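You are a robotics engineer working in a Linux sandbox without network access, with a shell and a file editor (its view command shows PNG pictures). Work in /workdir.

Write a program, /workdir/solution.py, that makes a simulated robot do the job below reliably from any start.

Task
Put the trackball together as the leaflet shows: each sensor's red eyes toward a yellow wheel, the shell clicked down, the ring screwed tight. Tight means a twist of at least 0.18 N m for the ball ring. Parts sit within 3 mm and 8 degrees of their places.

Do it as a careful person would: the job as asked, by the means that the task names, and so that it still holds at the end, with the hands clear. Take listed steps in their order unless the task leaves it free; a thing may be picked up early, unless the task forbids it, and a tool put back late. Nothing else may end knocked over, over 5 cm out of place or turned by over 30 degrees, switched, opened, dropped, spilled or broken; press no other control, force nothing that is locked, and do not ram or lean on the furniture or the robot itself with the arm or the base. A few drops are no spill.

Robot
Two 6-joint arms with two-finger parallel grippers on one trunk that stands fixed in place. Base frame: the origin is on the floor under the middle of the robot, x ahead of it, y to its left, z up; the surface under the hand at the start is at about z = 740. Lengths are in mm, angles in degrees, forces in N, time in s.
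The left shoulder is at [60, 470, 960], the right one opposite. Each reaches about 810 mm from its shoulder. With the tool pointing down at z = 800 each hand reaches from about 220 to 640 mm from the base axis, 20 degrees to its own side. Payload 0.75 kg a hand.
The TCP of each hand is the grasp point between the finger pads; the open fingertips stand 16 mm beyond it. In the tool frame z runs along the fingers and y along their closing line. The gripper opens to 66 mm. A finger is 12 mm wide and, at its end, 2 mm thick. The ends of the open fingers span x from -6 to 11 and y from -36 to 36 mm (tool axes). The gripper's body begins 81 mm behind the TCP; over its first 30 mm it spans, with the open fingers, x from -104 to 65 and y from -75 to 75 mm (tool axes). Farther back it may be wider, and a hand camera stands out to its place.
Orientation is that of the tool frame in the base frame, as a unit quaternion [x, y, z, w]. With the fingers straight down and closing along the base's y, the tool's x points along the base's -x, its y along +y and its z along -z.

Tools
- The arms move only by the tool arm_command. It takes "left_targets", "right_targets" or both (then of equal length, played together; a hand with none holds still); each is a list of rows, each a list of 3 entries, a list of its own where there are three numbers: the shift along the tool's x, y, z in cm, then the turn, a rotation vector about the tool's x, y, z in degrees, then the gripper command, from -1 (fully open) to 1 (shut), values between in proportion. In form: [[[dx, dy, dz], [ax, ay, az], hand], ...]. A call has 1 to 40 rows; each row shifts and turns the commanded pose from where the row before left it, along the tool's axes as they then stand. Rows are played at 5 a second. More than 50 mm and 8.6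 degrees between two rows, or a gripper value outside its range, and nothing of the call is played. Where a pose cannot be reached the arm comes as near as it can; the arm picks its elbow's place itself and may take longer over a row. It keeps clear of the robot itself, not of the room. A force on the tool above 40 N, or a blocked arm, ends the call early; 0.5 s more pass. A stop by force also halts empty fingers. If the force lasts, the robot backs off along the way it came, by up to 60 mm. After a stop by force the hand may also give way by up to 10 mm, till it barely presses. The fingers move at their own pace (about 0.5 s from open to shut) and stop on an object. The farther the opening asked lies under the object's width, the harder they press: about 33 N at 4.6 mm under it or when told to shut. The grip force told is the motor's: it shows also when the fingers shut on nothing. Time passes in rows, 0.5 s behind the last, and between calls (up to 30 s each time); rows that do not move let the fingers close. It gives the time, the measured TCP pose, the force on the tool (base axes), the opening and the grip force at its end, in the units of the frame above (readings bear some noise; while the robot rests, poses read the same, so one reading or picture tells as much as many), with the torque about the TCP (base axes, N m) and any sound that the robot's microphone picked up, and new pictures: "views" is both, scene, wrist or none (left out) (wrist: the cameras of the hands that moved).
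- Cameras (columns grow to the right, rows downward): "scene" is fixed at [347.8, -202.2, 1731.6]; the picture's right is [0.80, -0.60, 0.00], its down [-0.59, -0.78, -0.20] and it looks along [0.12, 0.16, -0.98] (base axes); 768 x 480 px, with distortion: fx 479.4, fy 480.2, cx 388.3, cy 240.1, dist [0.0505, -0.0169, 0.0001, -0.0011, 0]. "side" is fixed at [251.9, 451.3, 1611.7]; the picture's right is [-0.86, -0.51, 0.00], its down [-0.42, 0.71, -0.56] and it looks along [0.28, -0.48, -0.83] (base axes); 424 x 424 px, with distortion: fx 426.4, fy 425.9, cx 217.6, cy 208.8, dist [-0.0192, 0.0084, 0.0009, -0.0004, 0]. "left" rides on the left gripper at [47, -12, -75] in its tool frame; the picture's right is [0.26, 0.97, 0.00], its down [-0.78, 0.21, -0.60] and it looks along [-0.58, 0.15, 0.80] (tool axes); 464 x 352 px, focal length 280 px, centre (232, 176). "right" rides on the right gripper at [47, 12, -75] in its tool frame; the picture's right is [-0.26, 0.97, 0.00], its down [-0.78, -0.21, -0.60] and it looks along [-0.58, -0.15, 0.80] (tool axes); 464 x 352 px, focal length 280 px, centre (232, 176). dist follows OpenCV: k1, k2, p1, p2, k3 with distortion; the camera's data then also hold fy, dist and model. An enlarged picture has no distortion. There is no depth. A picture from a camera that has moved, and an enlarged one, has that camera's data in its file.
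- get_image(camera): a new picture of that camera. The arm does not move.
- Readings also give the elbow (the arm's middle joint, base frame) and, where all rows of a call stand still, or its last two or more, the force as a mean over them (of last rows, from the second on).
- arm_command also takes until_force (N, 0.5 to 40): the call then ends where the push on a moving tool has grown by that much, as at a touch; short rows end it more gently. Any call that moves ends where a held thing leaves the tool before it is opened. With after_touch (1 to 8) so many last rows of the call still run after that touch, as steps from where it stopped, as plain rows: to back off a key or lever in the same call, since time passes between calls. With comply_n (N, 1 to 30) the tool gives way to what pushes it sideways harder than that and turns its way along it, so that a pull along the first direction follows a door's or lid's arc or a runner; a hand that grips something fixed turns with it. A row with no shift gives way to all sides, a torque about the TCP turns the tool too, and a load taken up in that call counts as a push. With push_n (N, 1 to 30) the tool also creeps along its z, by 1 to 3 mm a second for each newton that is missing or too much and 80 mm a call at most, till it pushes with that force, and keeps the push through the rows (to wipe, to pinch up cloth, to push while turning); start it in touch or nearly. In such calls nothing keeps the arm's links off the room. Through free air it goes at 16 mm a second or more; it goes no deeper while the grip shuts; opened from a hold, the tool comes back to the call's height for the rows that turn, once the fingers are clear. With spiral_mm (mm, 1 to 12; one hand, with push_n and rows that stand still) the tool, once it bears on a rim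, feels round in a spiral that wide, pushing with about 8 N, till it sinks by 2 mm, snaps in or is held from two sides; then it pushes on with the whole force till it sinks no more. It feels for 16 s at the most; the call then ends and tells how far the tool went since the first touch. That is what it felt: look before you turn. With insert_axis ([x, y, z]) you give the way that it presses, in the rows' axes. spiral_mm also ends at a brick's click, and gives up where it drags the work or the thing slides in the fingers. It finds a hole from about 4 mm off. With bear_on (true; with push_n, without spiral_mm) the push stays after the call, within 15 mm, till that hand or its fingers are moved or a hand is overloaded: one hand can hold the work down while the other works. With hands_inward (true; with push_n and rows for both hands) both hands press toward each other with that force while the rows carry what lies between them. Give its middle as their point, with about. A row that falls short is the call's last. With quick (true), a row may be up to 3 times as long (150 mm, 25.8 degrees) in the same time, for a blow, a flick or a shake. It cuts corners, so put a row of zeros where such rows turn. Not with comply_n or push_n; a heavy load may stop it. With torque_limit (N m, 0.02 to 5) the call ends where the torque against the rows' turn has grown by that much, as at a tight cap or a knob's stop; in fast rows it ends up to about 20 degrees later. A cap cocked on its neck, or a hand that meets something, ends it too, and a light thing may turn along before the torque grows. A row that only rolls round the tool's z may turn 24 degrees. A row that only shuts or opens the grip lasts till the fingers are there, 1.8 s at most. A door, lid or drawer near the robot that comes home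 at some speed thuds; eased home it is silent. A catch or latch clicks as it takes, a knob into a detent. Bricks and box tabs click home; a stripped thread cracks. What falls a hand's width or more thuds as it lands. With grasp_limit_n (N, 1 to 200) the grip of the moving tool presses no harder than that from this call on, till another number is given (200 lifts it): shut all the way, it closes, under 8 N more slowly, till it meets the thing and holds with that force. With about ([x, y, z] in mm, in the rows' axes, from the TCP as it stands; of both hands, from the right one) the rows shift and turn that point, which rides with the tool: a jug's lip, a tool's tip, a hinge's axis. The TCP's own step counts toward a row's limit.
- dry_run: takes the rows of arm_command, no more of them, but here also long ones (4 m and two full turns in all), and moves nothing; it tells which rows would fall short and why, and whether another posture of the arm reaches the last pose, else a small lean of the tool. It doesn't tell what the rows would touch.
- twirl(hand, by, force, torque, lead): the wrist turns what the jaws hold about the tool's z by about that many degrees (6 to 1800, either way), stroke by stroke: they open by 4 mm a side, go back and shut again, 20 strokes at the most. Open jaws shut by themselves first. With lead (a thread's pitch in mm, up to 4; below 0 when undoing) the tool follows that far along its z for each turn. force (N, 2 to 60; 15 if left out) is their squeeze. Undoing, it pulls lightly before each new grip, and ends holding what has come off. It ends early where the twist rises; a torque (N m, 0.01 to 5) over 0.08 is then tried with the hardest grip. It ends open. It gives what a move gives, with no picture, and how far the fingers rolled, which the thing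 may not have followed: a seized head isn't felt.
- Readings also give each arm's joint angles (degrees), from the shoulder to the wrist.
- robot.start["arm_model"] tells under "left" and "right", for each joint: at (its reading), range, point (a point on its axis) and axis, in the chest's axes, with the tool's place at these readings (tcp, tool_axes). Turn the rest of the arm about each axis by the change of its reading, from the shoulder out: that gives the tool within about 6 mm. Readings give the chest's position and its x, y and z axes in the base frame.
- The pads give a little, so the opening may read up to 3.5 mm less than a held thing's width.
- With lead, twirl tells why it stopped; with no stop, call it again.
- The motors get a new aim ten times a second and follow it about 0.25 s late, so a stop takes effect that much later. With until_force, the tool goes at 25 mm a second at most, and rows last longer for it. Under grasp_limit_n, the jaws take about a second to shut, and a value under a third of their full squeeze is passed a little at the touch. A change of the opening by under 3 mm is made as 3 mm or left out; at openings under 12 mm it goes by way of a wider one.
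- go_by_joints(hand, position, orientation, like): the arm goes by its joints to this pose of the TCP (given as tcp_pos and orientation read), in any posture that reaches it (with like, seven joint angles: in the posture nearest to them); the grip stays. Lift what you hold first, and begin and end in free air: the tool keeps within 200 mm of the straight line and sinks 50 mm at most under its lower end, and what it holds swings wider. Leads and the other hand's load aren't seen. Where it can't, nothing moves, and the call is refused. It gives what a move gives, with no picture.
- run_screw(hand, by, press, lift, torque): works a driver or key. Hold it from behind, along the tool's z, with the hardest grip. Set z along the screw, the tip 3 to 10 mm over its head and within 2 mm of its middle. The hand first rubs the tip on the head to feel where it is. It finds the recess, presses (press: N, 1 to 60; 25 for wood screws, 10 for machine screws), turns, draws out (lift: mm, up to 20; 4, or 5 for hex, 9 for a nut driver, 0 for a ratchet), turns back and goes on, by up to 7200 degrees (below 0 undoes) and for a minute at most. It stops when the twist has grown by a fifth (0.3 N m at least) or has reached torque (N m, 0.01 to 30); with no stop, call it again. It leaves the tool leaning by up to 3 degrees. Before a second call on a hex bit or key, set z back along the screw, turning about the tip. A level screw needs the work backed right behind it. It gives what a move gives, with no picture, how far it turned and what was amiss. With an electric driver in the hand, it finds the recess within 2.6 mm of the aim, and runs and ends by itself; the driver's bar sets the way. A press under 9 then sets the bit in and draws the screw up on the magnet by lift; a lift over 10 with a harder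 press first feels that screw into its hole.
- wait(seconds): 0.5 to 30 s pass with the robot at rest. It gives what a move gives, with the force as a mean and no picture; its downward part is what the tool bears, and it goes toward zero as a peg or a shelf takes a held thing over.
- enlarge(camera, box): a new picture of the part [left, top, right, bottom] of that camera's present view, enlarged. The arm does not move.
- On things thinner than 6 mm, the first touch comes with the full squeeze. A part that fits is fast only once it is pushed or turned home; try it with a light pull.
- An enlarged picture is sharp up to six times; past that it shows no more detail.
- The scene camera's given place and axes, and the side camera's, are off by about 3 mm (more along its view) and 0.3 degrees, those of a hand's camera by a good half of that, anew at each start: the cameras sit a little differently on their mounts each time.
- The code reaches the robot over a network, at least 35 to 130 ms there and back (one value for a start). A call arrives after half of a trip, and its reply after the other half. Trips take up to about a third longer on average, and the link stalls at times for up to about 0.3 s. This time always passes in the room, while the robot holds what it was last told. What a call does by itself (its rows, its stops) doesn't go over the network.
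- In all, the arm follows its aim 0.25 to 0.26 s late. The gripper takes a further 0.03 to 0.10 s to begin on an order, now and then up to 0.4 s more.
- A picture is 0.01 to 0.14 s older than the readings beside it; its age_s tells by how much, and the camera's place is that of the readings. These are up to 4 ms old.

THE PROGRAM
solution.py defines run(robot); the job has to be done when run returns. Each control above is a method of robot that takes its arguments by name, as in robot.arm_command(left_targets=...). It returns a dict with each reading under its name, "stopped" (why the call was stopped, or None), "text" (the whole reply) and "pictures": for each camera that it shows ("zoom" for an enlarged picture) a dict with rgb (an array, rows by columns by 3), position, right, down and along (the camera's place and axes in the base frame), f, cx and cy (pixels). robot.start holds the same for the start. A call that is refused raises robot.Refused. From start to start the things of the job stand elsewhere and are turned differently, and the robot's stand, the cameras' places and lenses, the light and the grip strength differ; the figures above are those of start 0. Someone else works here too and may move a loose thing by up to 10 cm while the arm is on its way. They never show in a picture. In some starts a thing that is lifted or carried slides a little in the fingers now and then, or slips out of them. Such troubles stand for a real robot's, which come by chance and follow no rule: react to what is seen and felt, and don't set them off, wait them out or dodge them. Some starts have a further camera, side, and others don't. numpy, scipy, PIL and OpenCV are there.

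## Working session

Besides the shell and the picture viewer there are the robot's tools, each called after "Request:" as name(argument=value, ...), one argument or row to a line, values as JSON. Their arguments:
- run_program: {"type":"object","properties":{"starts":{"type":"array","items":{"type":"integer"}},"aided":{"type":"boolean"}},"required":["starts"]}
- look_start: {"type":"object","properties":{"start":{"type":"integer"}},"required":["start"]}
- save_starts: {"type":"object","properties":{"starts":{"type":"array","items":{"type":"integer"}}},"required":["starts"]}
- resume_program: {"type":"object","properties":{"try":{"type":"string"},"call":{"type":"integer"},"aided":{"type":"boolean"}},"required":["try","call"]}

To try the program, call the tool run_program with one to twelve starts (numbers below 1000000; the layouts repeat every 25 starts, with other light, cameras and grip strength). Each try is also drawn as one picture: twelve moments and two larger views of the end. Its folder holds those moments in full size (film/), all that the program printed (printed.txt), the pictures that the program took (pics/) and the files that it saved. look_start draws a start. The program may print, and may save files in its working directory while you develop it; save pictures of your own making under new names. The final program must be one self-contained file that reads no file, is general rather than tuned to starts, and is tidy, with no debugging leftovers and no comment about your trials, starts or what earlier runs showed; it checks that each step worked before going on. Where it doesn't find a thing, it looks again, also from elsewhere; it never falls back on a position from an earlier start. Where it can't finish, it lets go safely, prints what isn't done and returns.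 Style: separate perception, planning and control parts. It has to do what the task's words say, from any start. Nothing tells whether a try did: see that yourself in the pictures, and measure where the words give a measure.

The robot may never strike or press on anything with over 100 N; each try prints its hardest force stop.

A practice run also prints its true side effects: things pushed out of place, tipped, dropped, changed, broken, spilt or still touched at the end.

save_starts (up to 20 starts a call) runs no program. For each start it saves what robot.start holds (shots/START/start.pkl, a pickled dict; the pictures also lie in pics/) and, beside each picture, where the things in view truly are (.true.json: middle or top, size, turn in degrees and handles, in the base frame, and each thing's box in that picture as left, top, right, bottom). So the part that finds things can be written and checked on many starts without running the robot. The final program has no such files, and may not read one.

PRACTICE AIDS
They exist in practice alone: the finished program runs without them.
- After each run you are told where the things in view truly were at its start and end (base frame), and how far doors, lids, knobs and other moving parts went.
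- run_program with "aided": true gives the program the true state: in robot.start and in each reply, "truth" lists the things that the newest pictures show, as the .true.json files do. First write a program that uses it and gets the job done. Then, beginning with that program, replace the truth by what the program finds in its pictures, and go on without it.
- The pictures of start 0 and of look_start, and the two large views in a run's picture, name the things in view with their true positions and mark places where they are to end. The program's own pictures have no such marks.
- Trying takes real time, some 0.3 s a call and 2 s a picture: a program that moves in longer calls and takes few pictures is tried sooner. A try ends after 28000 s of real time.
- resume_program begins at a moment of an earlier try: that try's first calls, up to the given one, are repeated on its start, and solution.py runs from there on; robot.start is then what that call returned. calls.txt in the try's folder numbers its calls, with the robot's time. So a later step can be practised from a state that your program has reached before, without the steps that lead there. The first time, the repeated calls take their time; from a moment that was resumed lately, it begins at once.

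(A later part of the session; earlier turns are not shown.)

```bash
cd /workdir; cat src/30_edges* src/34_survey* src/35_detect*
```

```text
# ----------------------------------------------------------------------------- perception: fitting shapes to edges

class View:
    """A picture with its pinhole camera; frame is the camera's pose in the axes that things are fitted in."""

    def __init__(self, picture, frame=None):
        self.picture, self.rgb = picture, picture["rgb"]
        self.f, self.centre = picture["f"], np.array([picture["cx"], picture["cy"]]) - 0.5
        self.size = np.array(self.rgb.shape[1::-1])
        self.frame = camera_pose(picture) if frame is None else frame
        self.log = cv2.GaussianBlur(np.log(self.rgb.astype(np.float32) + DARK_LEVEL), (0, 0), 0.8)

    def project(self, points):
        local = apply(inv(self.frame), points)
        return self.centre + self.f * local[..., :2] / np.maximum(local[..., 2:], 1.0)

    def rays(self, pixels):
        plane = (np.asarray(pixels, float) - self.centre) / self.f
        return unit(np.concatenate([plane, np.ones_like(plane[..., :1])], -1)) @ self.frame[:3, :3].T

    def at_height(self, pixels, z):
        rays = self.rays(pixels)
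        return self.frame[:3, 3] + rays * ((z - self.frame[2, 3]) / rays[..., 2:])

    def inside(self, pixels, margin=0):
        return ((pixels >= margin) & (pixels <= self.size - 1 - margin)).all(-1)

    def scale(self, point):
        """Pixels per millimetre at a point."""
        return self.f / max(apply(inv(self.frame), point)[2], 1.0)


def camera_pose(picture):
    axes = np.array([picture["right"], picture["down"], picture["along"]], float).T
    return pose(picture["position"], Rotation.from_matrix(axes).as_matrix())


def sample(image, pixels):
    pixels = pixels.astype(np.float32)
    return cv2.remap(image, pixels[..., 0], pixels[..., 1], cv2.INTER_LINEAR, borderMode=cv2.BORDER_REPLICATE)


def first_hits(view, pixels, things):
    """Distance, thing, colour (nan: nothing) and normal that is seen at each pixel."""
    rays = view.rays(pixels)
    depth, owner = np.full(len(rays), np.inf), np.full(len(rays), -1)
    colour, normal = np.full((len(rays), 3), np.nan), np.zeros((len(rays), 3))
    for k, (shape, frame) in enumerate(things):
        d, which, n = shape.cast(apply(inv(frame), view.frame[:3, 3]), rays @ frame[:3, :3])
        nearer = d < depth
        depth[nearer], owner[nearer] = d[nearer], k
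        colour[nearer], normal[nearer] = shape.colours[which[nearer]], n[nearer] @ frame[:3, :3].T
    return depth, owner, colour, normal


class Outline:
    """The edge points of a shape that a view should show, and the change of colour across each."""

    def __init__(self, view, shape, frame, others=(), most=900, margin=3.0):
        self.view = view
        to_eye = apply(inv(frame), view.frame[:3, 3]) - shape.points
        facing = np.einsum("nkj,nj->nk", shape.sides, unit(to_eye)) > 0
        keep = np.where(shape.smooth, facing.sum(1) == 1, facing.any(1))
        keep &= view.inside(view.project(apply(frame, shape.points)), 3)
        index = np.flatnonzero(keep)
        index = index[np.linspace(0, len(index) - 1, min(len(index), 3 * most)).astype(int)]
        self.index, self.points, self.tangents = index, shape.points[index], shape.tangents[index]
        self.step, self.weight = np.zeros((len(index), 3)), np.ones(len(index))
        if not len(index):
            return
        pixels, normals = self.locate(frame)
        distance = np.linalg.norm(to_eye[index], axis=1)
        own = [(shape, frame)]
        eye = apply(inv(frame), view.frame[:3, 3])
        keep = shape.cast(eye, -unit(to_eye[index]))[0] > distance - 0.4
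        for side in (-margin, 0, margin) if others else ():
            keep &= first_hits(view, pixels + side * normals, others)[0] > distance - 0.4
        (d0, _, c0, n0), (d1, _, c1, n1) = (first_hits(view, pixels + s * normals, own) for s in (-1.2, 1.2))
        step = np.log(c1 + DARK_LEVEL) - np.log(c0 + DARK_LEVEL)
        same = np.abs(step).max(1) < 0.01
        keep &= ~(same & ((n0 * n1).sum(1) > 0.85)) & (np.isfinite(d0) | np.isfinite(d1))
        step = np.nan_to_num(step)
        known = np.linalg.norm(step, axis=1) > 0.6
        self.step = np.where(known[:, None], unit(step), 0.0)
        self.weight = np.where(same, 0.5, 1.0)
        keep = np.flatnonzero(keep)
        self.select(keep[np.linspace(0, len(keep) - 1, min(len(keep), most)).astype(int)])

    def select(self, keep):
        for name in ("index", "points", "tangents", "step", "weight"):
            setattr(self, name, getattr(self, name)[keep])

    def locate(self, frame):
        pixels = self.view.project(apply(frame, self.points))
        along = unit(self.view.project(apply(frame, self.points + 0.1 * self.tangents)) - pixels)
        return pixels, along[:, ::-1] * [-1, 1]

    def responses(self, frame, reach):
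        """Edge strength along each point's normal, from -reach to reach pixels."""
        pixels, normals = self.locate(frame)
        offsets = np.arange(-reach - 1, reach + 2)
        line = pixels[:, None] + normals[:, None] * offsets[None, :, None]
        along = normals[:, None, ::-1] * [-1, 1]
        profile = sum(sample(self.view.log, line + s * along) for s in (-1.0, 0.0, 1.0)) / 3
        slope = (profile[:, 2:] - profile[:, :-2]) / 2
        signed = np.einsum("nkc,nc->nk", slope, self.step)
        return np.where(self.step.any(1)[:, None], signed, np.linalg.norm(slope, axis=2))

    def crossings(self, frame, reach):
        """How far along each point's normal the strongest few edges cross it, and how much each of them counts."""
        strength = self.responses(frame, reach + 1)
        left, mid, right = strength[:, :-2], strength[:, 1:-1], strength[:, 2:]
        peaks = np.where((mid > left) & (mid >= right) & (mid > EDGE_LEVEL), mid, 0)
        fine = 0.5 * (left - right) / np.minimum(left - 2 * mid + right, -1e-6)
        best = np.argsort(-peaks, axis=1)[:, :KEEP]
        peaks, fine = np.take_along_axis(peaks, best, 1), np.take_along_axis(fine, best, 1)
        offsets = np.where(peaks > FAINT * peaks[:, :1], best - reach + np.clip(fine, -0.5, 0.5), 1e3)
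        return offsets, self.weight[:, None] * np.minimum(peaks / 0.12, 1)

    def jacobian(self, frame):
        """Pixels along the normals per shift (mm) and turn (degrees) about the shape's origin."""
        normals, lever = self.locate(frame)[1], self.points @ frame[:3, :3].T
        local = apply(inv(self.view.frame), lever + frame[:3, 3])
        pull = np.c_[normals, -(normals * local[:, :2]).sum(1) / local[:, 2]] * self.view.f / local[:, 2:]
        pull = pull @ self.view.frame[:3, :3].T
        return np.c_[pull, np.radians(np.cross(lever, pull))]


Fit = collections.namedtuple("Fit", "score count frame")


def best_step(jacobian, offsets, weights, away, slack, reach):
    """The small change of pose that lays most points on their edges, sought from many starts at once.

    Returns it with the pixels by which each point then misses its nearest edge.
    """
    prior = STRICT * weights[:, 0].sum() / np.square(slack)
    spread = np.linalg.inv(np.diag(2 / np.square(slack)) + jacobian.T @ jacobian / len(jacobian) * (WIDE / reach) ** 2)
    steps = SCATTER[:1 if reach <= 3 else None] @ np.linalg.cholesky(spread).T
    squares, points = np.einsum("ni,nj->nij", jacobian, jacobian).reshape(-1, 36), np.arange(len(jacobian))
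    for width in WIDTHS:
        misses = (steps @ jacobian.T)[:, :, None] - offsets
        nearest = np.abs(misses).argmin(2)
        misses, counts = np.take_along_axis(misses, nearest[..., None], 2)[..., 0], weights[points, nearest]
        closeness = np.maximum(1 - (misses / width) ** 2, 0)
        merits = (counts * closeness ** 3).sum(1) - (away + steps) ** 2 @ prior
        pulls, stiffness = counts * closeness ** 2, prior * width ** 2 / 3
        normal = (pulls @ squares).reshape(-1, 6, 6) + np.diag(stiffness)
        steps = steps - np.linalg.solve(normal, ((pulls * misses) @ jacobian + stiffness * (away + steps))[..., None])[..., 0]
        steps = steps[np.argsort(-merits)[:max(1, len(steps) // 2)]]
    return steps[0], np.abs((jacobian @ steps[0])[:, None] - offsets).min(1)


def fit_shapes(seen, frame, others, reaches, slack, most=450):
    """Pull (view, shape) pairs onto their edges; slack is how far each freedom may be from the given pose.

    Returns the share of the expected edges that were found, their number, and the pose.
    """
    guess = frame
    for reach in reaches:
        outlines = [Outline(view, shape, frame, others, most) for view, shape in seen]
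        outlines = [outline for outline in outlines if len(outline.points) > 5]
        if not outlines:
            return Fit(0.0, 0, frame)
        jacobian, offsets, weights = map(np.concatenate, zip(*[(o.jacobian(frame), *o.crossings(frame, reach)) for o in outlines]))
        away = np.r_[frame[:3, 3] - guess[:3, 3], turn_of(frame[:3, :3] @ guess[:3, :3].T)]
        step, misses = best_step(jacobian, offsets, weights + 1e-3, away, slack, reach)
        frame = pose(frame[:3, 3] + step[:3], turn(step[3:]) @ frame[:3, :3])
    return Fit(np.average(misses < 1.0, weights=np.concatenate([o.weight for o in outlines])), int((misses < 1.0).sum()), frame)


def edge_votes(outline, frame, radius, stride):
    """How well the outline meets edges when it is slid over the picture by up to radius pixels."""
    small = cv2.resize(cv2.GaussianBlur(outline.view.log, (0, 0), 0.6 * stride), None, fx=1 / stride, fy=1 / stride,
                       interpolation=cv2.INTER_AREA)
    reach = int(radius / stride)
    pad = reach + 2
    gy, gx = (np.pad(g, ((pad, pad), (pad, pad), (0, 0))) for g in np.gradient(small, axis=(0, 1)))
    votes = np.zeros((2 * reach + 1, 2 * reach + 1), np.float32)
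    pixels, normals = outline.locate(frame)
    seen = outline.view.inside(pixels)
    for pixel, (nx, ny), step, weight in zip(pixels[seen], normals[seen], outline.step[seen], outline.weight[seen]):
        u, v = np.round((pixel + 0.5) / stride - 0.5).astype(int) + 2
        window = np.s_[v:v + 2 * reach + 1, u:u + 2 * reach + 1]
        tint = (step if step.any() else np.full(3, 0.58)).astype(np.float32)
        ax, ay = gx[window] @ tint, gy[window] @ tint
        across = ax * nx + ay * ny
        across = across if step.any() else np.abs(across)
        votes += weight * np.maximum(across - np.abs(ay * nx - ax * ny), 0) / (np.hypot(ax, ay) + 0.06)
    return votes / max(outline.weight.sum(), 1.0), reach


def matches(view, shape, guesses, others, radius, slack, swing=False):
    """Fits of a shape to the likeliest places in a view, up to radius mm from the guessed poses; the best is first.

    With swing a guess is turned about the camera, as when the camera's direction is in doubt; else it is shifted.
    """
    eye, peaks = view.frame[:3, 3], []
    for guess in guesses:
        outline = Outline(view, shape, guess, others, most=220)
        if len(outline.index) < 8:
            continue
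        middle = apply(guess, outline.points.mean(0))
        reach = radius * view.scale(middle)
        stride = int(np.clip(np.ceil(reach / 30), 2, 4))
        votes, half = edge_votes(outline, guess, reach, stride)
        for v, u in np.argwhere((votes == ndimage.maximum_filter(votes, 5)) & (votes > 0.7 * votes.max())):
            ray = view.rays(view.project(middle) + (np.array([u, v]) - half) * stride)
            swivel = pose(eye, turn_between(middle - eye, ray)) @ pose(-eye)
            peaks.append((votes[v, u], stride, swivel @ guess if swing else shifted(guess, apply(swivel, middle) - middle)))
    peaks.sort(key=lambda peak: -peak[0])
    fits = [fit_shapes([(view, shape)], start, others, REACHES, slack)
            for votes, stride, start in peaks[:3 + len(guesses) // 3] if votes > 0.7 * peaks[0][0]]
    return sorted(fits, key=lambda fit: -fit.score) or [Fit(0.0, 0, guesses[0])]


def tint(colours):
    log = np.log(np.asarray(colours, float) + DARK_LEVEL)
    return log - log.mean(-1, keepdims=True)


def likeness(view, shape, frame, others=()):
    """The least share, over the shape's colours, of its surface in view that has about the right tint."""
    corners = np.clip(view.project(apply(frame, shape.corners)), 0, view.size - 1)
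    pixels = spots(*np.linspace(corners.min(0), corners.max(0), 45).T)
    _, owner, colours, _ = first_hits(view, pixels, [(shape, frame), *others])
    if (owner == 0).sum() < 30:
        return 0.0
    misses, vividness = tint(sample(view.rgb, pixels[None])[0]) - tint(colours), np.linalg.norm(tint(colours), axis=1)
    cast = np.clip(np.median(misses[vividness < 0.1], 0), -0.2, 0.2) if (vividness < 0.1).sum() > 30 else 0.0
    right = np.linalg.norm(misses - cast, axis=1) < 0.17 + 0.5 * vividness
    groups = [(colours == colour).all(1) & (owner == 0) for colour in np.unique(colours[owner == 0], axis=0)]
    return min(right[group].mean() for group in groups if group.sum() > 0.05 * (owner == 0).sum())
# ----------------------------------------------------------------------------- perception: the table from above

TABLE_XS, TABLE_YS = (176, 720), (-520, 540)


def table_views(robot, camera="scene", detail=1.4):
    """Enlarged pictures that cover the table with about so many pixels to the millimetre."""
    whole = View(robot.start["pictures"][camera])
    pixels = whole.project(grid(TABLE_XS, TABLE_YS, TABLE, 20.0))
    pixels = pixels[whole.inside(pixels)]
    size = whole.size * min(1.0, whole.scale((450, 0, TABLE)) / detail)
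    views = []
    for top in covering(pixels[:, 1], size[1], whole.size[1]):
        band = pixels[(pixels[:, 1] >= top) & (pixels[:, 1] <= top + size[1])]
        for left in covering(band[:, 0], size[0], whole.size[0]):
            box = np.r_[left, top, left + size[0], top + size[1]].round().astype(int).tolist()
            views.append(View(robot.enlarge(camera=camera, box=box)["pictures"]["zoom"]))
    return views


def covering(values, length, limit):
    """Where the fewest overlapping stretches of that length begin that cover the values."""
    low, high = values.min(), max(values.max() - length, values.min())
    return np.clip(np.linspace(low, high, int(np.ceil((high - low) / (0.95 * length))) + 1), 0, limit - length)


class Map:
    """The table from straight above, a pixel to the millimetre; tones are log colours relative to the bare table."""

    HEIGHT = TABLE + 12

    def __init__(self, views):
        self.views = views
        xs, ys = np.meshgrid(np.arange(*TABLE_XS), np.arange(*TABLE_YS), indexing="ij")
        points = np.stack([xs, ys, np.full(xs.shape, self.HEIGHT)], -1)
        log, depth = np.zeros(points.shape, np.float32), np.zeros(xs.shape)
        for view in views:
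            pixels = view.project(points)
            inside = np.minimum(pixels + 1, view.size - pixels).min(-1)
            tile = np.log(sample(view.rgb, pixels).astype(np.float32) + DARK_LEVEL)
            shared = (inside > 1) & (depth > 1)
            if shared.sum() > 200:
                tile += np.median(log[shared] - tile[shared], 0)
            log[inside > depth] = tile[inside > depth]
            depth = np.maximum(depth, inside)
        self.seen = depth > 0
        self.tones = (log - self.bare_table(log)) * self.seen[..., None]
        self.cues = colour_cues(self.tones)

    def cue(self, name, height, blur):
        """A cue where it belongs if it lies at that height over the table."""
        x, y, z = self.views[0].frame[:3, 3] - (TABLE_XS[0], TABLE_YS[0], 0)
        scale = (z - TABLE - height) / (z - self.HEIGHT)
        warp = np.array([[scale, 0, y * (1 - scale)], [0, scale, x * (1 - scale)]])
        return cv2.GaussianBlur(cv2.warpAffine(self.cues[name], warp, self.seen.shape[::-1]), (0, 0), blur)

    def view_of(self, point):
        return max(self.views, key=lambda view: np.minimum(view.project(point), view.size - view.project(point)).min())

    def erase(self, thing, values):
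        """Set cues to these values where a thing has been found."""
        eye, corners = self.views[0].frame[:3, 3], apply(thing.frame, thing.shape.corners)
        points = eye + (corners - eye) * (eye[2] - self.HEIGHT) / np.maximum(eye[2] - corners[:, 2:], 20)
        outline = cv2.convexHull((points[:, 1::-1] - (TABLE_YS[0], TABLE_XS[0])).round().astype(np.int32))
        for name, value in values.items():
            cv2.fillConvexPoly(self.cues[name], outline, value)
            cv2.polylines(self.cues[name], [outline], True, value, 15 if thing.shape is LEAFLET else 4)

    def bare_table(self, log):
        """The table's log colour, filled in smoothly under the things on it."""
        small, seen = log[::8, ::8], self.seen[::8, ::8]
        table = np.median(small[seen], 0) * np.ones_like(small)
        for blur, band in ((20, 0.3), (12, 0.2), (7, 0.14), (5, 0.1), (4, 0.1)):
            miss = small - table
            tint = np.linalg.norm(miss - miss.mean(-1, keepdims=True), axis=-1)
            weight = (seen * np.exp(-(miss.mean(-1) / band) ** 2 - (tint / 0.035) ** 2))[..., None].astype(np.float32)
            table = table + cv2.GaussianBlur(weight * miss, (0, 0), blur) / (cv2.GaussianBlur(weight, (0, 0), blur)[..., None] + 0.03)
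        return cv2.resize(table, log.shape[1::-1])
# ----------------------------------------------------------------------------- perception: finding the things

def ramp(values, zero, one):
    return np.clip((values - zero) / (one - zero), 0, 1)


def colour_cues(tones):
    """For each kind of surface, how much every pixel of a map looks like it."""
    light, warm = tones.mean(-1), tones[..., 0] - tones[..., 2]
    green = tones[..., 1] - (tones[..., 0] + tones[..., 2]) / 2
    plain = ramp(np.abs(warm), 0.26, 0.14) * ramp(np.abs(green), 0.15, 0.08)
    blue = ramp(warm, -0.3, -0.42) * ramp(green, 0.015, -0.015) * ramp(light, -0.05, -0.2)
    return {"dark": ramp(light, -0.55, -0.8) * plain,
            "grey": ramp(light, -0.06, -0.22) * plain,
            "dim": ramp(light, -0.06, -0.22),
            "white": ramp(light, 0.0, 0.1) * plain,
            "cream": ramp(light, 0.08, 0.2) * plain,
            "sky": ramp(warm, -0.14, -0.26) * (1 - blue),
            "blue": blue,
            "red": ramp(warm, 0.3, 0.7) * ramp(green, -0.15, -0.35),
            "yellow": cv2.dilate(ramp(warm, 0.2, 0.55) * ramp(green, -0.05, 0.05), np.ones((3, 3))),
            "green": cv2.dilate(ramp(green, 0.08, 0.22) * ramp(warm, 0.2, 0.0), np.ones((3, 3)))}


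def border(half_x, half_y, count=5):
    along = np.linspace(-0.9, 0.9, count)
    return np.r_[spots(along * half_x, (-half_y, half_y)), spots((-half_x, half_x), along * half_y)]


def holder_marks(half_width):
    return [("sky", 8, border(half_width - 7, 76, 7)), ("sky", 8, border(40, 40, 3)), ("-sky", 10, border(half_width + 8, 96, 7))]


HOLDERS = (ROLLER_HOLDER, SHELL_HOLDER)
FACING_THE_ROBOT = (*HOLDERS, LEAFLET)

# What a thing shows from above: a cue (with "-", its absence), its height over the table, and where it shows.
MARKS = {
    BASE: [("grey", 9, border(49, 62)), ("grey", 8, spots((-35, 35), (-30, 5, 50))), ("-grey", 8, border(62, 75)),
           ("green", 10, spots((-37, -14, 14, 37), (-50,))), ("white", 20, np.array([(-26, 8), (-5, -14), (11, 34.6)]))],
    SHELL: [("cream", 36, border(49, 62)), ("cream", 36, circle(30, 8) + (0, NECK)), ("-cream", 36, border(66, 79)),
            ("-cream", 39, spots((-35, -15, 15, 35), (-49,))), ("-cream", 40, circle(12, 6) + (0, NECK))],
    BALL: [("red", 30, circle(14, 8)), ("red", 30, circle(6, 3)), ("-red", 30, circle(25, 8))],
    RING: [("blue", 19, circle(21.5, 12)), ("-blue", 19, circle(8, 4)), ("-blue", 15, circle(34, 8))],
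    ENCODER: [("dark", 15, spots((-4, 2, 8, 14), (-2, 2))), ("yellow", 17, spots((-21,), (-6, 0, 6))),
              ("-dark", 15, spots((-2, 5, 12), (-11, 11)))],
    IDLER: [("white", 12, spots((-7, 0, 7), (-2, 2))), ("-white", 12, spots((-7, 0, 7), (-8, 8))),
            ("dim", 12, spots((-14,), (-1.5, 1.5))), ("dim", 12, spots((14,), (-1.5, 1.5))), ("-sky", 12, spots((-14, 14), (0,)))],
    SENSOR: [("green", 24, spots((0,), (-9, -3, 3, 9))), ("-green", 24, circle(22, 8))],
    ROLLER_HOLDER: holder_marks(85),
    SHELL_HOLDER: holder_marks(110),
    LEAFLET: [("cream", 12, spots(np.arange(-200, 201, 20), (7,))), ("-cream", 0, spots(np.arange(-200, 201, 20), (-9,))),
              ("-cream", 12, spots((-222, 222), (7,)))],
}


def candidates(chart, shape, count):
    """The places where the map looks most like the shape's marks: (score, x, y, yaw), the best first."""
    size = np.abs(shape.corners[:, :2]).max()
    step, pad = (1, 40) if size < 27 else (3, 240)
    layers = [np.pad(chart.cue(name.strip("-"), height, 0.5 * step + 0.3), pad) for name, height, _ in MARKS[shape]]
    rows, columns = chart.seen.shape
    best, best_yaw = 0.0, 0.0
    for yaw in np.arange(*((-135, -45) if shape in FACING_THE_ROBOT else (-180, 180)), np.clip(250 // size, 2, 10)):
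        score = 1.0
        for layer, (name, _, points) in zip(layers, MARKS[shape]):
            offsets = np.round(points @ turn(Z * yaw)[:2, :2].T).astype(int) + pad
            share = sum(layer[i:i + rows:step, j:j + columns:step] for i, j in offsets) / len(offsets)
            score = score * (1 - share if name[0] == "-" else share)
        best, best_yaw = np.maximum(best, score), np.where(score > best, yaw, best_yaw)
    peaks = np.argwhere((best == ndimage.maximum_filter(best, int(max(size, 20) / step))) & (best > 0.01))
    found = []
    for i, j in sorted(peaks.tolist(), key=lambda peak: -best[tuple(peak)]):
        x, y = TABLE_XS[0] + i * step, TABLE_YS[0] + j * step
        if len(found) < count and all(np.hypot(x - other[1], y - other[2]) > 10 for other in found):
            found.append((best[i, j], x, y, best_yaw[i, j]))
    return found


# The kinds of things in the order in which they are sought: name, how many at most, least score, origin over the support.
KINDS = {SHELL: ("shell", 1, 0.45, 0), BASE: ("base", 1, 0.15, 0), LEAFLET: ("leaflet", 1, 0.3, 0),
         ROLLER_HOLDER: ("roller holder", 1, 0.5, 0), SHELL_HOLDER: ("shell holder", 1, 0.25, 0),
         BALL: ("ball", 1, 0.4, 19), RING: ("ring", 1, 0.5, 0), ENCODER: ("encoder roller", 2, 0.55, 8),
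         SENSOR: ("sensor", 2, 0.5, 12), IDLER: ("idler roller", 3, 0.2, 6)}


def support(things, x, y):
    """The height of the table or holder under a point."""
    on_holder = any(t.shape in HOLDERS and t.shape.clearance(apply(inv(t.frame), [(x, y, t.place[2] + 5)]))[0] < 0 for t in things)
    return TABLE + 10 * on_holder


def things_on(chart):
    """All things that a map shows, each fitted to the picture that shows it best."""
    things = []
    for shape, (name, count, least, rise) in KINDS.items():
        for score, x, y, yaw in candidates(chart, shape, count):
            if score < least:
                break
            view = chart.view_of((x, y, TABLE))
            height = support(things, x, y) if shape not in (*HOLDERS, BASE, LEAFLET, SHELL) else TABLE + 8 * (shape is SHELL)
            frame = flat(x, y, height + rise, yaw)
            if shape not in (LEAFLET, SENSOR):
                others = [t.body for t in things if t.shape is SHELL and shape in HOLDERS]
                frame = matches(view, shape, [frame], others, 9, (40, 40, 0.1, 0.1, 0.1, 20))[0].frame
            things.append(Thing(shape, frame))
            things[-1].score = score  #dev
            chart.erase(things[-1], {"sky": 0.0} if shape in HOLDERS else dict.fromkeys(chart.cues, 0.0) | {"sky": 0.6})
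    return things


def is_new(thing, known):
    return all(other.shape is not thing.shape or gap(other.frame, thing.frame)[0] > 20 for other in known)
```

```bash
cd /workdir; cat src/36_handcam* src/38_bench* src/40_chain* src/45_room* src/50_grips*
```

```text
# ----------------------------------------------------------------------------- perception: the hand's camera

def hand_view(arm, points=None, margin=0.0):
    """A picture from the hand; with points, enlarged to hold them and a margin in mm around them."""
    frame = arm.hand @ arm.mount
    if points is None:
        return View(arm.robot.get_image(camera=arm.side)["pictures"][arm.side], frame)
    whole = View(arm.robot.start["pictures"][arm.side], frame)
    pixels, pad = whole.project(points), margin * whole.scale(np.mean(points, 0))
    low, high = np.clip([pixels.min(0) - pad, pixels.max(0) + pad], 0, whole.size)
    half = np.clip(((high - low) / whole.size).max(), 1 / 6, 1) * whole.size / 2
    middle = np.clip((low + high) / 2, half, whole.size - half)
    box = np.r_[middle - half, middle + half].round().astype(int).tolist()
    return View(arm.robot.enlarge(camera=arm.side, box=box)["pictures"]["zoom"], frame)


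def view_of(arm, thing, margin):
    return hand_view(arm, apply(thing.frame, thing.shape.corners), margin)


def own_fingers(arm):
    return [(fingers(arm.opening), arm.hand)]


def calibrate_mount(arm):
    """Find how the camera sits by the look of the fingers at two openings; returns whether that worked."""
    seen, slack = [], (6, 6, 6, 0.35, 0.35, 0.35)
    for opening in (16.0, 50.0):
        arm.grip(opening)
        seen.append((View(hand_view(arm).picture, arm.mount), fingers(arm.opening)))
    guesses = [matches(view, shape, [np.eye(4)], (), 5.0, slack)[0].frame for view, shape in seen]
    best = max((fit_shapes(seen, guess, (), (6, 4, 3), slack, 700) for guess in guesses), key=lambda fit: fit.score)
    log('mount', arm.side, '%.2f' % best.score, rel(np.eye(4), best.frame))  #dev
    if best.score > 0.55:
        arm.mount = inv(best.frame) @ arm.mount
    return best.score > 0.55


def turned(spins, pitches=(0,)):
    return [pose(rotation=turn(Z * spin) @ turn(Y * pitch)) for spin in spins for pitch in pitches]


# The ways in which a thing may lie when only its level pose is known.
LIES = {ENCODER: turned((-6, 6), (-12, 6, 22)), IDLER: turned((-12, 0, 12), (-22, 0, 22)), SENSOR: turned((-5, 5, 175, 185), (-10, 0, 10)),
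        SHELL: turned((-4, 4)), BASE: turned((-4, 4)), BALL: [], RING: turned(range(0, 360, 60), (17,))}
ROUND_ABOUT = {ENCODER: X, IDLER: X, RING: Z}
LEAST_LIKENESS = 0.25


def level(frame):
    return flat(*frame[:3, 3], heading(frame[:3, 0]))


def steadied(shape, frame, before):
    """The frame without any turn that the shape's roundness hides."""
    if shape not in ROUND_ABOUT:
        return frame
    axis = ROUND_ABOUT[shape]
    return pose(frame[:3, 3], turn_between(before[:3, :3] @ axis, frame[:3, :3] @ axis) @ before[:3, :3])


def rough_guesses(thing):
    return [thing.frame] + [level(thing.frame) @ lie for lie in LIES[thing.shape]]


def locate(view, shape, guesses, others, radius, swing=False, least_score=0.5):
    """Where a view shows the shape, at most about radius mm from one of the guesses; None if it doesn't."""
    slack = (0.6 * radius,) * 3 + (0.01 if shape is BALL else 3 + 0.4 * radius,) * 3
    fits = matches(view, shape, guesses, others, radius, slack, swing)
    if shape is SENSOR:
        fits.append(fit_shapes([(view, shape)], fits[0].frame @ turned([180])[0], others, (5, 3, 3), slack))
    likenesses = [likeness(view, shape, fit.frame, others) for fit in fits]
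    fit, alike = max(zip(fits, likenesses), key=lambda pair: pair[0].score + 0.5 * pair[1])
    note(view, shape, guesses, others, fit, radius, swing, 's%.2f l%.2f /%d' % (fit.score, alike, len(fits)))  #dev
    if fit.score < least_score or fit.count < 25 or alike < LEAST_LIKENESS:
        return None
    return steadied(shape, fit.frame, guesses[0])


def find_on(view, shape, base, others):
    """Where a view shows the shape lying anywhere on the base, or None."""
    height = 16 + KINDS[shape][3]
    guesses = [base.frame @ flat(0, 0, height, yaw) for yaw in range(0, 360, 15 if shape is not BALL else 360)]
    rough = matches(view, shape, guesses, [], 80, (10, 10, 10, 15, 15, 15))
    fits = [locate(view, shape, rough_guesses(Thing(shape, fit.frame)), others, 10, least_score=0.65) for fit in rough[:4]]
    taken = [frame[:3, 3] for other, frame in others if other is shape]
    return next((fit for fit in fits if fit is not None and all(np.linalg.norm(fit[:3, 3] - place) > 8 for place in taken)), None)
# ----------------------------------------------------------------------------- perception: what is known of the bench

class Seat:
    def __init__(self, shape, frame):
        self.shape, self.frame = shape, frame
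        self.filled = self.doubtful = False

    def holds(self, frame):
        """Whether a part with this pose in the base's frame sits in the seat."""
        miss = inv(self.frame) @ frame
        if self.shape is RING:
            return np.linalg.norm(miss[:2, 3]) < 1.6 and -RING_TRAVEL - 1.5 < miss[2, 3] < 1.3 and angle(miss[:3, 2], Z) < 4
        askew = 0.0 if self.shape is BALL else angle(miss[:3, 0] * (np.sign(miss[0, 0]) if self.shape is IDLER else 1), X)
        return np.linalg.norm(miss[:3, 3]) < 2.7 and askew < 6 and (self.shape is not SENSOR or angle(miss[:3, 2], Z) < 6)


class Bench:
    """The base with its seats in the leaflet's order, and the other things on the table."""

    def __init__(self):
        self.base, self.things, self.inspected, self.tight = None, [], False, False
        self.inner = [Seat(ENCODER, frame) for frame in ENCODER_SEATS] + [Seat(IDLER, IDLER_SEAT)]
        self.inner += [Seat(SENSOR, frame) for frame in SENSOR_SEATS]
        self.shell, self.ball, self.ring = Seat(SHELL, SHELL_SEAT), Seat(BALL, BALL_SEAT), Seat(RING, RING_SEAT)
        self.seats = self.inner + [self.shell, self.ball, self.ring]

    @property
    def empty(self):
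        return [seat for seat in self.seats if not seat.filled]

    @property
    def neck(self):
        return apply(self.base.frame, (0, NECK, 0))

    def part_in(self, seat):
        return Thing(seat.shape, self.base.frame @ seat.frame)

    def loose(self, shape):
        return [thing for thing in self.things if thing.shape is shape]

    def bodies(self, *without):
        """All that stands on the table, less the given things and the parts in the given seats."""
        things = [thing for thing in (*self.things, self.base) if thing not in without]
        return [thing.body for thing in things + [self.part_in(s) for s in self.seats if s.filled and s not in without]]

    def is_seated(self, seat, frame):
        return seat.holds(inv(self.base.frame) @ frame)

    def account_for(self, seat, frame):
        """Note a part that is seen at this pose (None: not at all) as being in the seat, or else as loose."""
        seat.filled, seat.doubtful = frame is not None and self.is_seated(seat, frame), False
        if frame is not None and not seat.filled:
            self.things.append(Thing(seat.shape, frame))

    def covers_base(self, thing):
        return self.base is not None and np.linalg.norm((thing.place - self.base.place)[:2]) < 70

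    def wanted(self, found, held):
        """The kinds of things of which a survey has found fewer than the job still needs."""
        needed = [seat.shape for seat in self.empty] + [SHELL if self.shell.filled else BASE]
        at_hand = [thing.shape for thing in (*found, *held)]
        at_hand += [BASE for thing in found if thing.shape is SHELL and self.covers_base(thing)]
        return {shape for shape in needed if at_hand.count(shape) < needed.count(shape)}

    def renew(self, found):
        """Take over what a survey has found."""
        mark = next((thing for thing in found if thing.shape is (SHELL if self.shell.filled else BASE)), None)
        if mark is not None:
            self.base = Thing(BASE, flat(*mark.place[:2], TABLE, heading(mark.frame[:3, 0])))
        self.things = [thing for thing in found if thing is not mark]
# ----------------------------------------------------------------------------- planning: the arm's kinematics

JOINTS = [0, 1, 3, 4, 5, 6]
WRIST_REACH = 592.0


class Chain:
    """Kinematics of one arm up to the point between its fingertips, with joint angles in degrees."""

    def __init__(self, model, chest):
        self.rest = np.array(model["at"], float)[JOINTS]
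        self.limits = np.array(model["range"], float)[JOINTS]
        self.points = apply(chest, np.array(model["point"], float)[JOINTS])
        self.axes = unit(np.array(model["axis"], float)[JOINTS]) @ chest[:3, :3].T
        self.tool = chest @ pose(model["tcp"], Rotation.from_matrix(np.array(model["tool_axes"]).T).as_matrix()) @ TIP
        self.roll_sign = np.sign(self.axes[5] @ self.tool[:3, 2])

    def links(self, joints):
        """The tool's pose, and each joint's point and axis."""
        rotation, shift, points, axes = np.eye(3), np.zeros(3), [], []
        for point, axis, change in zip(self.points, self.axes, joints - self.rest):
            points.append(rotation @ point + shift)
            axes.append(rotation @ axis)
            rotation = rotation @ turn(axis * change)
            shift = points[-1] - rotation @ point
        return pose(shift, rotation) @ self.tool, np.array(points), np.array(axes)

    def forward(self, joints):
        return self.links(joints)[0]

    def jacobian(self, joints):
        """The tool's pose, and its shift (mm) and turn (degrees) per degree of each joint."""
        tool, points, axes = self.links(joints)
        return tool, np.r_[np.radians(np.cross(axes, tool[:3, 3] - points)).T, axes.T]

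    def inverse(self, target, joints):
        """Joint angles near the given ones that reach the target, or None."""
        joints = np.array(joints, float)
        for _ in range(25):
            tool, jacobian = self.jacobian(joints)
            error = np.r_[target[:3, 3] - tool[:3, 3], turn_of(target[:3, :3] @ tool[:3, :3].T)]
            if np.abs(error).max() < 0.002:
                return joints
            step = np.linalg.solve(jacobian.T @ jacobian + 1e-5 * np.eye(6), jacobian.T @ error)
            joints += step / max(1.0, np.abs(step).max() / 25)
        return None

    def wrist(self, target):
        """Where the wrist is, from the shoulder, with the hand at the target."""
        return apply(target, apply(inv(self.tool), self.points[4])) - self.points[1]

    def stretch(self, target):
        """A cost of coming near the end of the arm's reach."""
        length = np.linalg.norm(self.wrist(target))
        return max(0.0, length - (WRIST_REACH - 22)) if length < WRIST_REACH else np.inf

    def works_at(self, *targets):
        """Whether the arm reaches all targets without its last joint coming near a limit or unwinding."""
        postures = [self.reach(target) for target in targets]
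        if any(joints is None for joints in postures):
            return False
        rolls = np.array(postures)[:, 5]
        return np.abs(rolls).max() < 164 and np.ptp(rolls) < 90

    def reach(self, target):
        """Joint angles, elbow up and well within the limits, that reach the target, or None."""
        wrist = self.wrist(target)
        if np.linalg.norm(wrist) > WRIST_REACH:
            return None
        seed = np.array([-heading(wrist), 35.0, 75.0, 0.0, 60.0, 0.0])
        rest = self.forward(seed)[:3, :3].T @ target[:3, :3]
        seed[5] = self.roll_sign * heading(rest[:2, 0] + [rest[1, 1], -rest[0, 1]])
        joints = self.inverse(target, seed)
        if joints is None:
            return None
        joints[5] = wrap(joints[5])
        roomy = (joints > self.limits[:, 0] + 7).all() and (joints < self.limits[:, 1] - 7).all()
        return joints if roomy and joints[4] > 12 and abs(joints[3]) < 85 else None

    def leaning(self, target):
        """The target, leaned away from the shoulder no more than it takes to reach it, or None."""
        across = unit(np.cross(target[:3, 3] - self.points[1], Z))
        for lean in range(0, 61, 3):
            hand = pose(target[:3, 3], turn(across * lean) @ target[:3, :3])
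            if self.reach(hand) is not None:
                return hand
        return None
# ----------------------------------------------------------------------------- planning: room for the hand

def finger_points():
    """Points over one finger whose gripping face lies at y = 0."""
    rings = []
    for height in np.r_[0:24:2.0, 24:81:7.0]:
        xs, ys = (-5 - 0.37 * height, 5 + 0.2 * height), (0.09 * height, 2 + 0.445 * height)
        ring = grid(xs, ys, -height, 2.5 if height < 24 else 8.0)
        rings.append(ring[np.isin(ring[:, 0], xs) | np.isin(ring[:, 1], ys)])
    return np.concatenate(rings)


FINGER_POINTS = finger_points()
BODY_POINTS = np.concatenate([grid((-107, 63), (-75, 75), z, 15.0) for z in (-99, -129)] + [grid((25, 85), (-45, 45), -82, 15.0)])


def room(hand, opening, bodies, reach=25.0):
    """How far the fingers, and how far the gripper's body, keep from the table, the robot's deck and the bodies."""
    side, bodies = FINGER_POINTS + Y * opening / 2, [*bodies, (DECK, np.eye(4))]
    return [distance(apply(hand, points), bodies, reach) for points in (np.r_[side, side * [1, -1, 1]], BODY_POINTS)]


def distance(points, bodies, reach=25.0):
    least = min(reach, points[:, 2].min() - TABLE)
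    for shape, frame in bodies:
        local = apply(inv(frame), points)
        local = local[((local > shape.corners.min(0) - least) & (local < shape.corners.max(0) + least)).all(1)]
        if len(local):
            least = min(least, shape.clearance(local).min())
        if least < 0:
            break
    return least
# ----------------------------------------------------------------------------- planning: grips

class Handling:
    """How a kind of thing is gripped and seated. Grips and turns are lists of (cost, pose in the thing's frame).

    Turns leave the thing as good as it was; twists are turns that it makes by itself as the fingers close.
    The fingertips are clear of it at clear mm over their grip. It is let go drop mm over its seat, after being
    lined up entry mm higher.
    """

    def __init__(self, width, openings, grips, turns=None, twists=None, clear=12.0, entry=10.5, drop=0.0):
        self.width, self.openings, self.grips = width, openings, sorted(grips, key=cost_of)
        self.turns = turns or [(0.0, np.eye(4))]
        self.twists = twists or self.turns
        self.clear, self.entry, self.drop = clear, entry, drop

    def holds(self, opening):
        return self.width - 4.0 < opening < self.width + 1.2


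def cost_of(option):
    return option[0]


def either_way(*sizes):
    return [0] + [side * size for size in sizes for side in SIDES]


def grips_at(point, depth, spins, pitches, cost=0.0, frame=np.eye(4)):
    """Grips from above with the fingertips so deep beyond a point, pitched about their closing line."""
    return [(cost + 0.7 * abs(pitch), frame @ pose(point, turn(Z * spin) @ turn(Y * pitch) @ DOWN) @ pose(Z * depth))
            for spin in spins for pitch in pitches]


def roller_grips(middle, shifts):
    return [grip for shift, depth in itertools.product(shifts, (4.0, 2.5))
            for grip in grips_at((middle + shift, 0, 0), depth, (0, 180), either_way(12, 24), abs(shift) + 7 * (4 - depth))]


def endwise(length):
    grips = [grip for shift in either_way(2.5) for grip in grips_at((0, shift, 0), 2.5, (90, 270), (0,), 2 * abs(shift))]
    return Handling(length, (length + 13, length + 8), grips, rolls(either_way(12, 24, 36)))


def rolls(angles, spins=(0,)):
    return [(0.6 * abs(roll), pose(rotation=turn(Z * spin) @ turn(X * roll))) for roll in angles for spin in spins]


def free(frames):
    return [(0.0, frame) for frame in frames]


def handles(width, places, spins, depths):
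    """Parts of the base, each given by a seat and a place along it, by which the base can be dragged."""
    grips = [grip for (seat, x), depth in itertools.product(places, depths)
             for grip in grips_at((x, 0, -depth), 0.0, spins, either_way(10, 18, 24, 30, 36), 3 * (depths[0] - depth), seat)]
    return Handling(width, (width + 13, width + 9), grips)


HANDLINGS = {
    ENCODER: Handling(12.0, (24, 20, 17), roller_grips(4.75, either_way(5)), rolls(either_way(10, 20, 30, 40))),
    IDLER: Handling(12.0, (24, 20, 17), roller_grips(0, (0,)), rolls(either_way(10, 20, 30, 40), (0, 180))),
    SENSOR: Handling(24.0, (36, 32), grips_at((0, 0, 5), 4.0, (0, 180), either_way(8, 16, 24, 32)),
                     twists=rolls(either_way(5, 10)), clear=13.0, entry=11.5),
    SHELL: Handling(45.4, (58, 54), grips_at((0, NECK, 27.2), 0.0, range(0, 360, 30), (0,))
                    + grips_at((0, NECK, 27.9), 0.0, range(0, 360, 30), either_way(8, 15)[1:]), clear=8.0, entry=8.0),
    BALL: Handling(38.1, (54, 47), grips_at((0, 0, 0), 4.0, (0,), (0,)), free(turned(range(0, 360, 30), either_way(12, 24, 36))),
                   clear=14.0, entry=8.5, drop=14.5),
    RING: Handling(53.2, (66, 61), grips_at((0, 0, 3), 0.0, (0,), either_way(12, 24)), free(turned(range(0, 360, 20))),
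                   clear=10.0, entry=6.0),
}
HANDLES = [handles(12.7, [(IDLER_SEAT, -16.3), (IDLER_SEAT, 16.3)] + [(seat, 24.8) for seat in ENCODER_SEATS], (0, 180), (6, 3)),
           handles(7.65, [(IDLER_SEAT, -16.3), (IDLER_SEAT, 16.3)] + [(seat, 24.8) for seat in ENCODER_SEATS], (90, 270), (6, 3)),
           handles(40.2, [(IDLER_SEAT, 0.0)], (90, 270), (6, 3)),
           handles(30.2, [(seat, -0.5) for seat in SENSOR_SEATS], (0, 180), (8.5,))]
BY_THE_WHEEL = Handling(20.0, (32, 27), grips_at((-21.2, 0, 0), 4.0, (0, 180), either_way(12, 24)), rolls(either_way(10, 20, 30)), clear=16.0)
MAKESHIFTS = {ENCODER: [endwise(52.0), BY_THE_WHEEL], IDLER: [endwise(35.0)]}
RESTS_ON_THE_TABLE = (ENCODER, IDLER, SHELL, RING)
DETOUR = 70.0

Stance = collections.namedtuple("Stance", "cost hand opening")
Pick = collections.namedtuple("Pick", "cost arm thing handling grip offset opening progress")


def above(hand, height):
    """The hand drawn back upward in the plane of its fingers."""
    return shifted(hand, unit(Z - hand[2, 1] * hand[:3, 1]) * height)


def best_stance(arm, options, handling, bodies, limit=np.inf):
    """The cheapest of the (cost, hand) options that is in reach and leaves room for the fingers, or None."""
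    best = None
    strained = [(cost + 0.3 * angle(hand[:3, 2], -Z) + arm.chain.stretch(hand), hand) for cost, hand in options]
    for cost, hand in sorted(strained, key=cost_of):
        if cost >= limit:
            break
        if not arm.chain.works_at(hand, above(hand, 35)) or room(above(hand, 1.5), handling.width, bodies)[0] < -0.5:
            continue
        for rank, opening in enumerate(handling.openings):
            tips, body = np.min([room(above(hand, height), opening, bodies) for height in (1.5, 10)], 0)
            total = cost + 6 * rank + 4 * max(0, 3.5 - tips) ** 2 + max(0, 20 - body)
            if tips > -0.8 and body > 5 and total < limit:
                best, limit = Stance(total, hand, opening), total
    return best


def plan_seating(arm, goal, grip, bodies, limit=np.inf, keenness=0.0):
    """How to stand the hand to let go of a part, held in this grip, at its goal; keenness is against turning the hand."""
    handling, now = HANDLINGS[goal.shape], arm.hand
    hands = [(2 * cost, shifted(goal.frame, Z * handling.drop) @ spin @ grip) for cost, spin in handling.turns]
    return best_stance(arm, [(cost + keenness * gap(now, hand)[1], hand) for cost, hand in hands], handling, bodies, limit)


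def plan_pick(arm, thing, handling, bodies, onward, dislike):
    """The cheapest way to take a thing, or None.

    onward(grip, limit) gives the cost of going on with a grip and how far, from 0 to 1, that gets the thing;
    dislike(hand) gives a further cost of the hand's pose.
    """
    best, limit = None, np.inf
    for cost, grip in handling.grips:
        hands = [(extra, thing.frame @ twist @ grip) for extra, twist in handling.twists]
        stance = best_stance(arm, [(extra + dislike(hand), hand) for extra, hand in hands], handling, bodies, limit - cost)
        if stance is not None:
            further, progress = onward(grip, limit - cost - stance.cost)
            if cost + stance.cost + further < limit:
                limit = cost + stance.cost + further
                best = Pick(limit, arm, thing, handling, grip, inv(thing.frame) @ stance.hand, stance.opening, progress)
    return best


def plan_fetch(arm, part, bench, seat, dislike):
    """How to take a part for a seat, if need be by way of a free spot on the table; with no seat, only for that spot."""
    bodies = bench.bodies(part)
    detour = DETOUR if part.shape in RESTS_ON_THE_TABLE else np.inf

    def onward(grip, limit):
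        stance = seat and plan_seating(arm, bench.part_in(seat), grip, bodies, min(limit, detour))
        return (stance.cost, 1) if stance else (detour, 0)

    picks = [plan_pick(arm, part, HANDLINGS[part.shape], bodies, onward, dislike)]
    if not (picks[0] and picks[0].cost < detour):
        picks += [plan_pick(arm, part, makeshift, bodies, lambda grip, limit: (detour + 10, 0), dislike)
                  for makeshift in MAKESHIFTS.get(part.shape, ())]
    return cheapest(picks)


def plan_glimpse(arm, thing):
    """A grip that heeds no other thing, from over which the thing can be looked at."""
    return plan_pick(arm, thing, HANDLINGS[thing.shape], [], lambda grip, limit: (0.0, 0), lambda hand: 0.0)


def cheapest(plans):
    return min(filter(None, plans), key=cost_of, default=None)


def plan_screw_grip(arm, bench, height):
    """The hand, turned as it is now, with its last joint's axis on the neck's and the fingertips at that height."""
    axes = inv(bench.base.frame)[:3, :3] @ arm.hand[:3, :3]
    return bench.base.frame @ pose((0, NECK, height), turn_between(axes[:, 2], -Z) @ axes) @ pose(X * TIP[0, 3])
```

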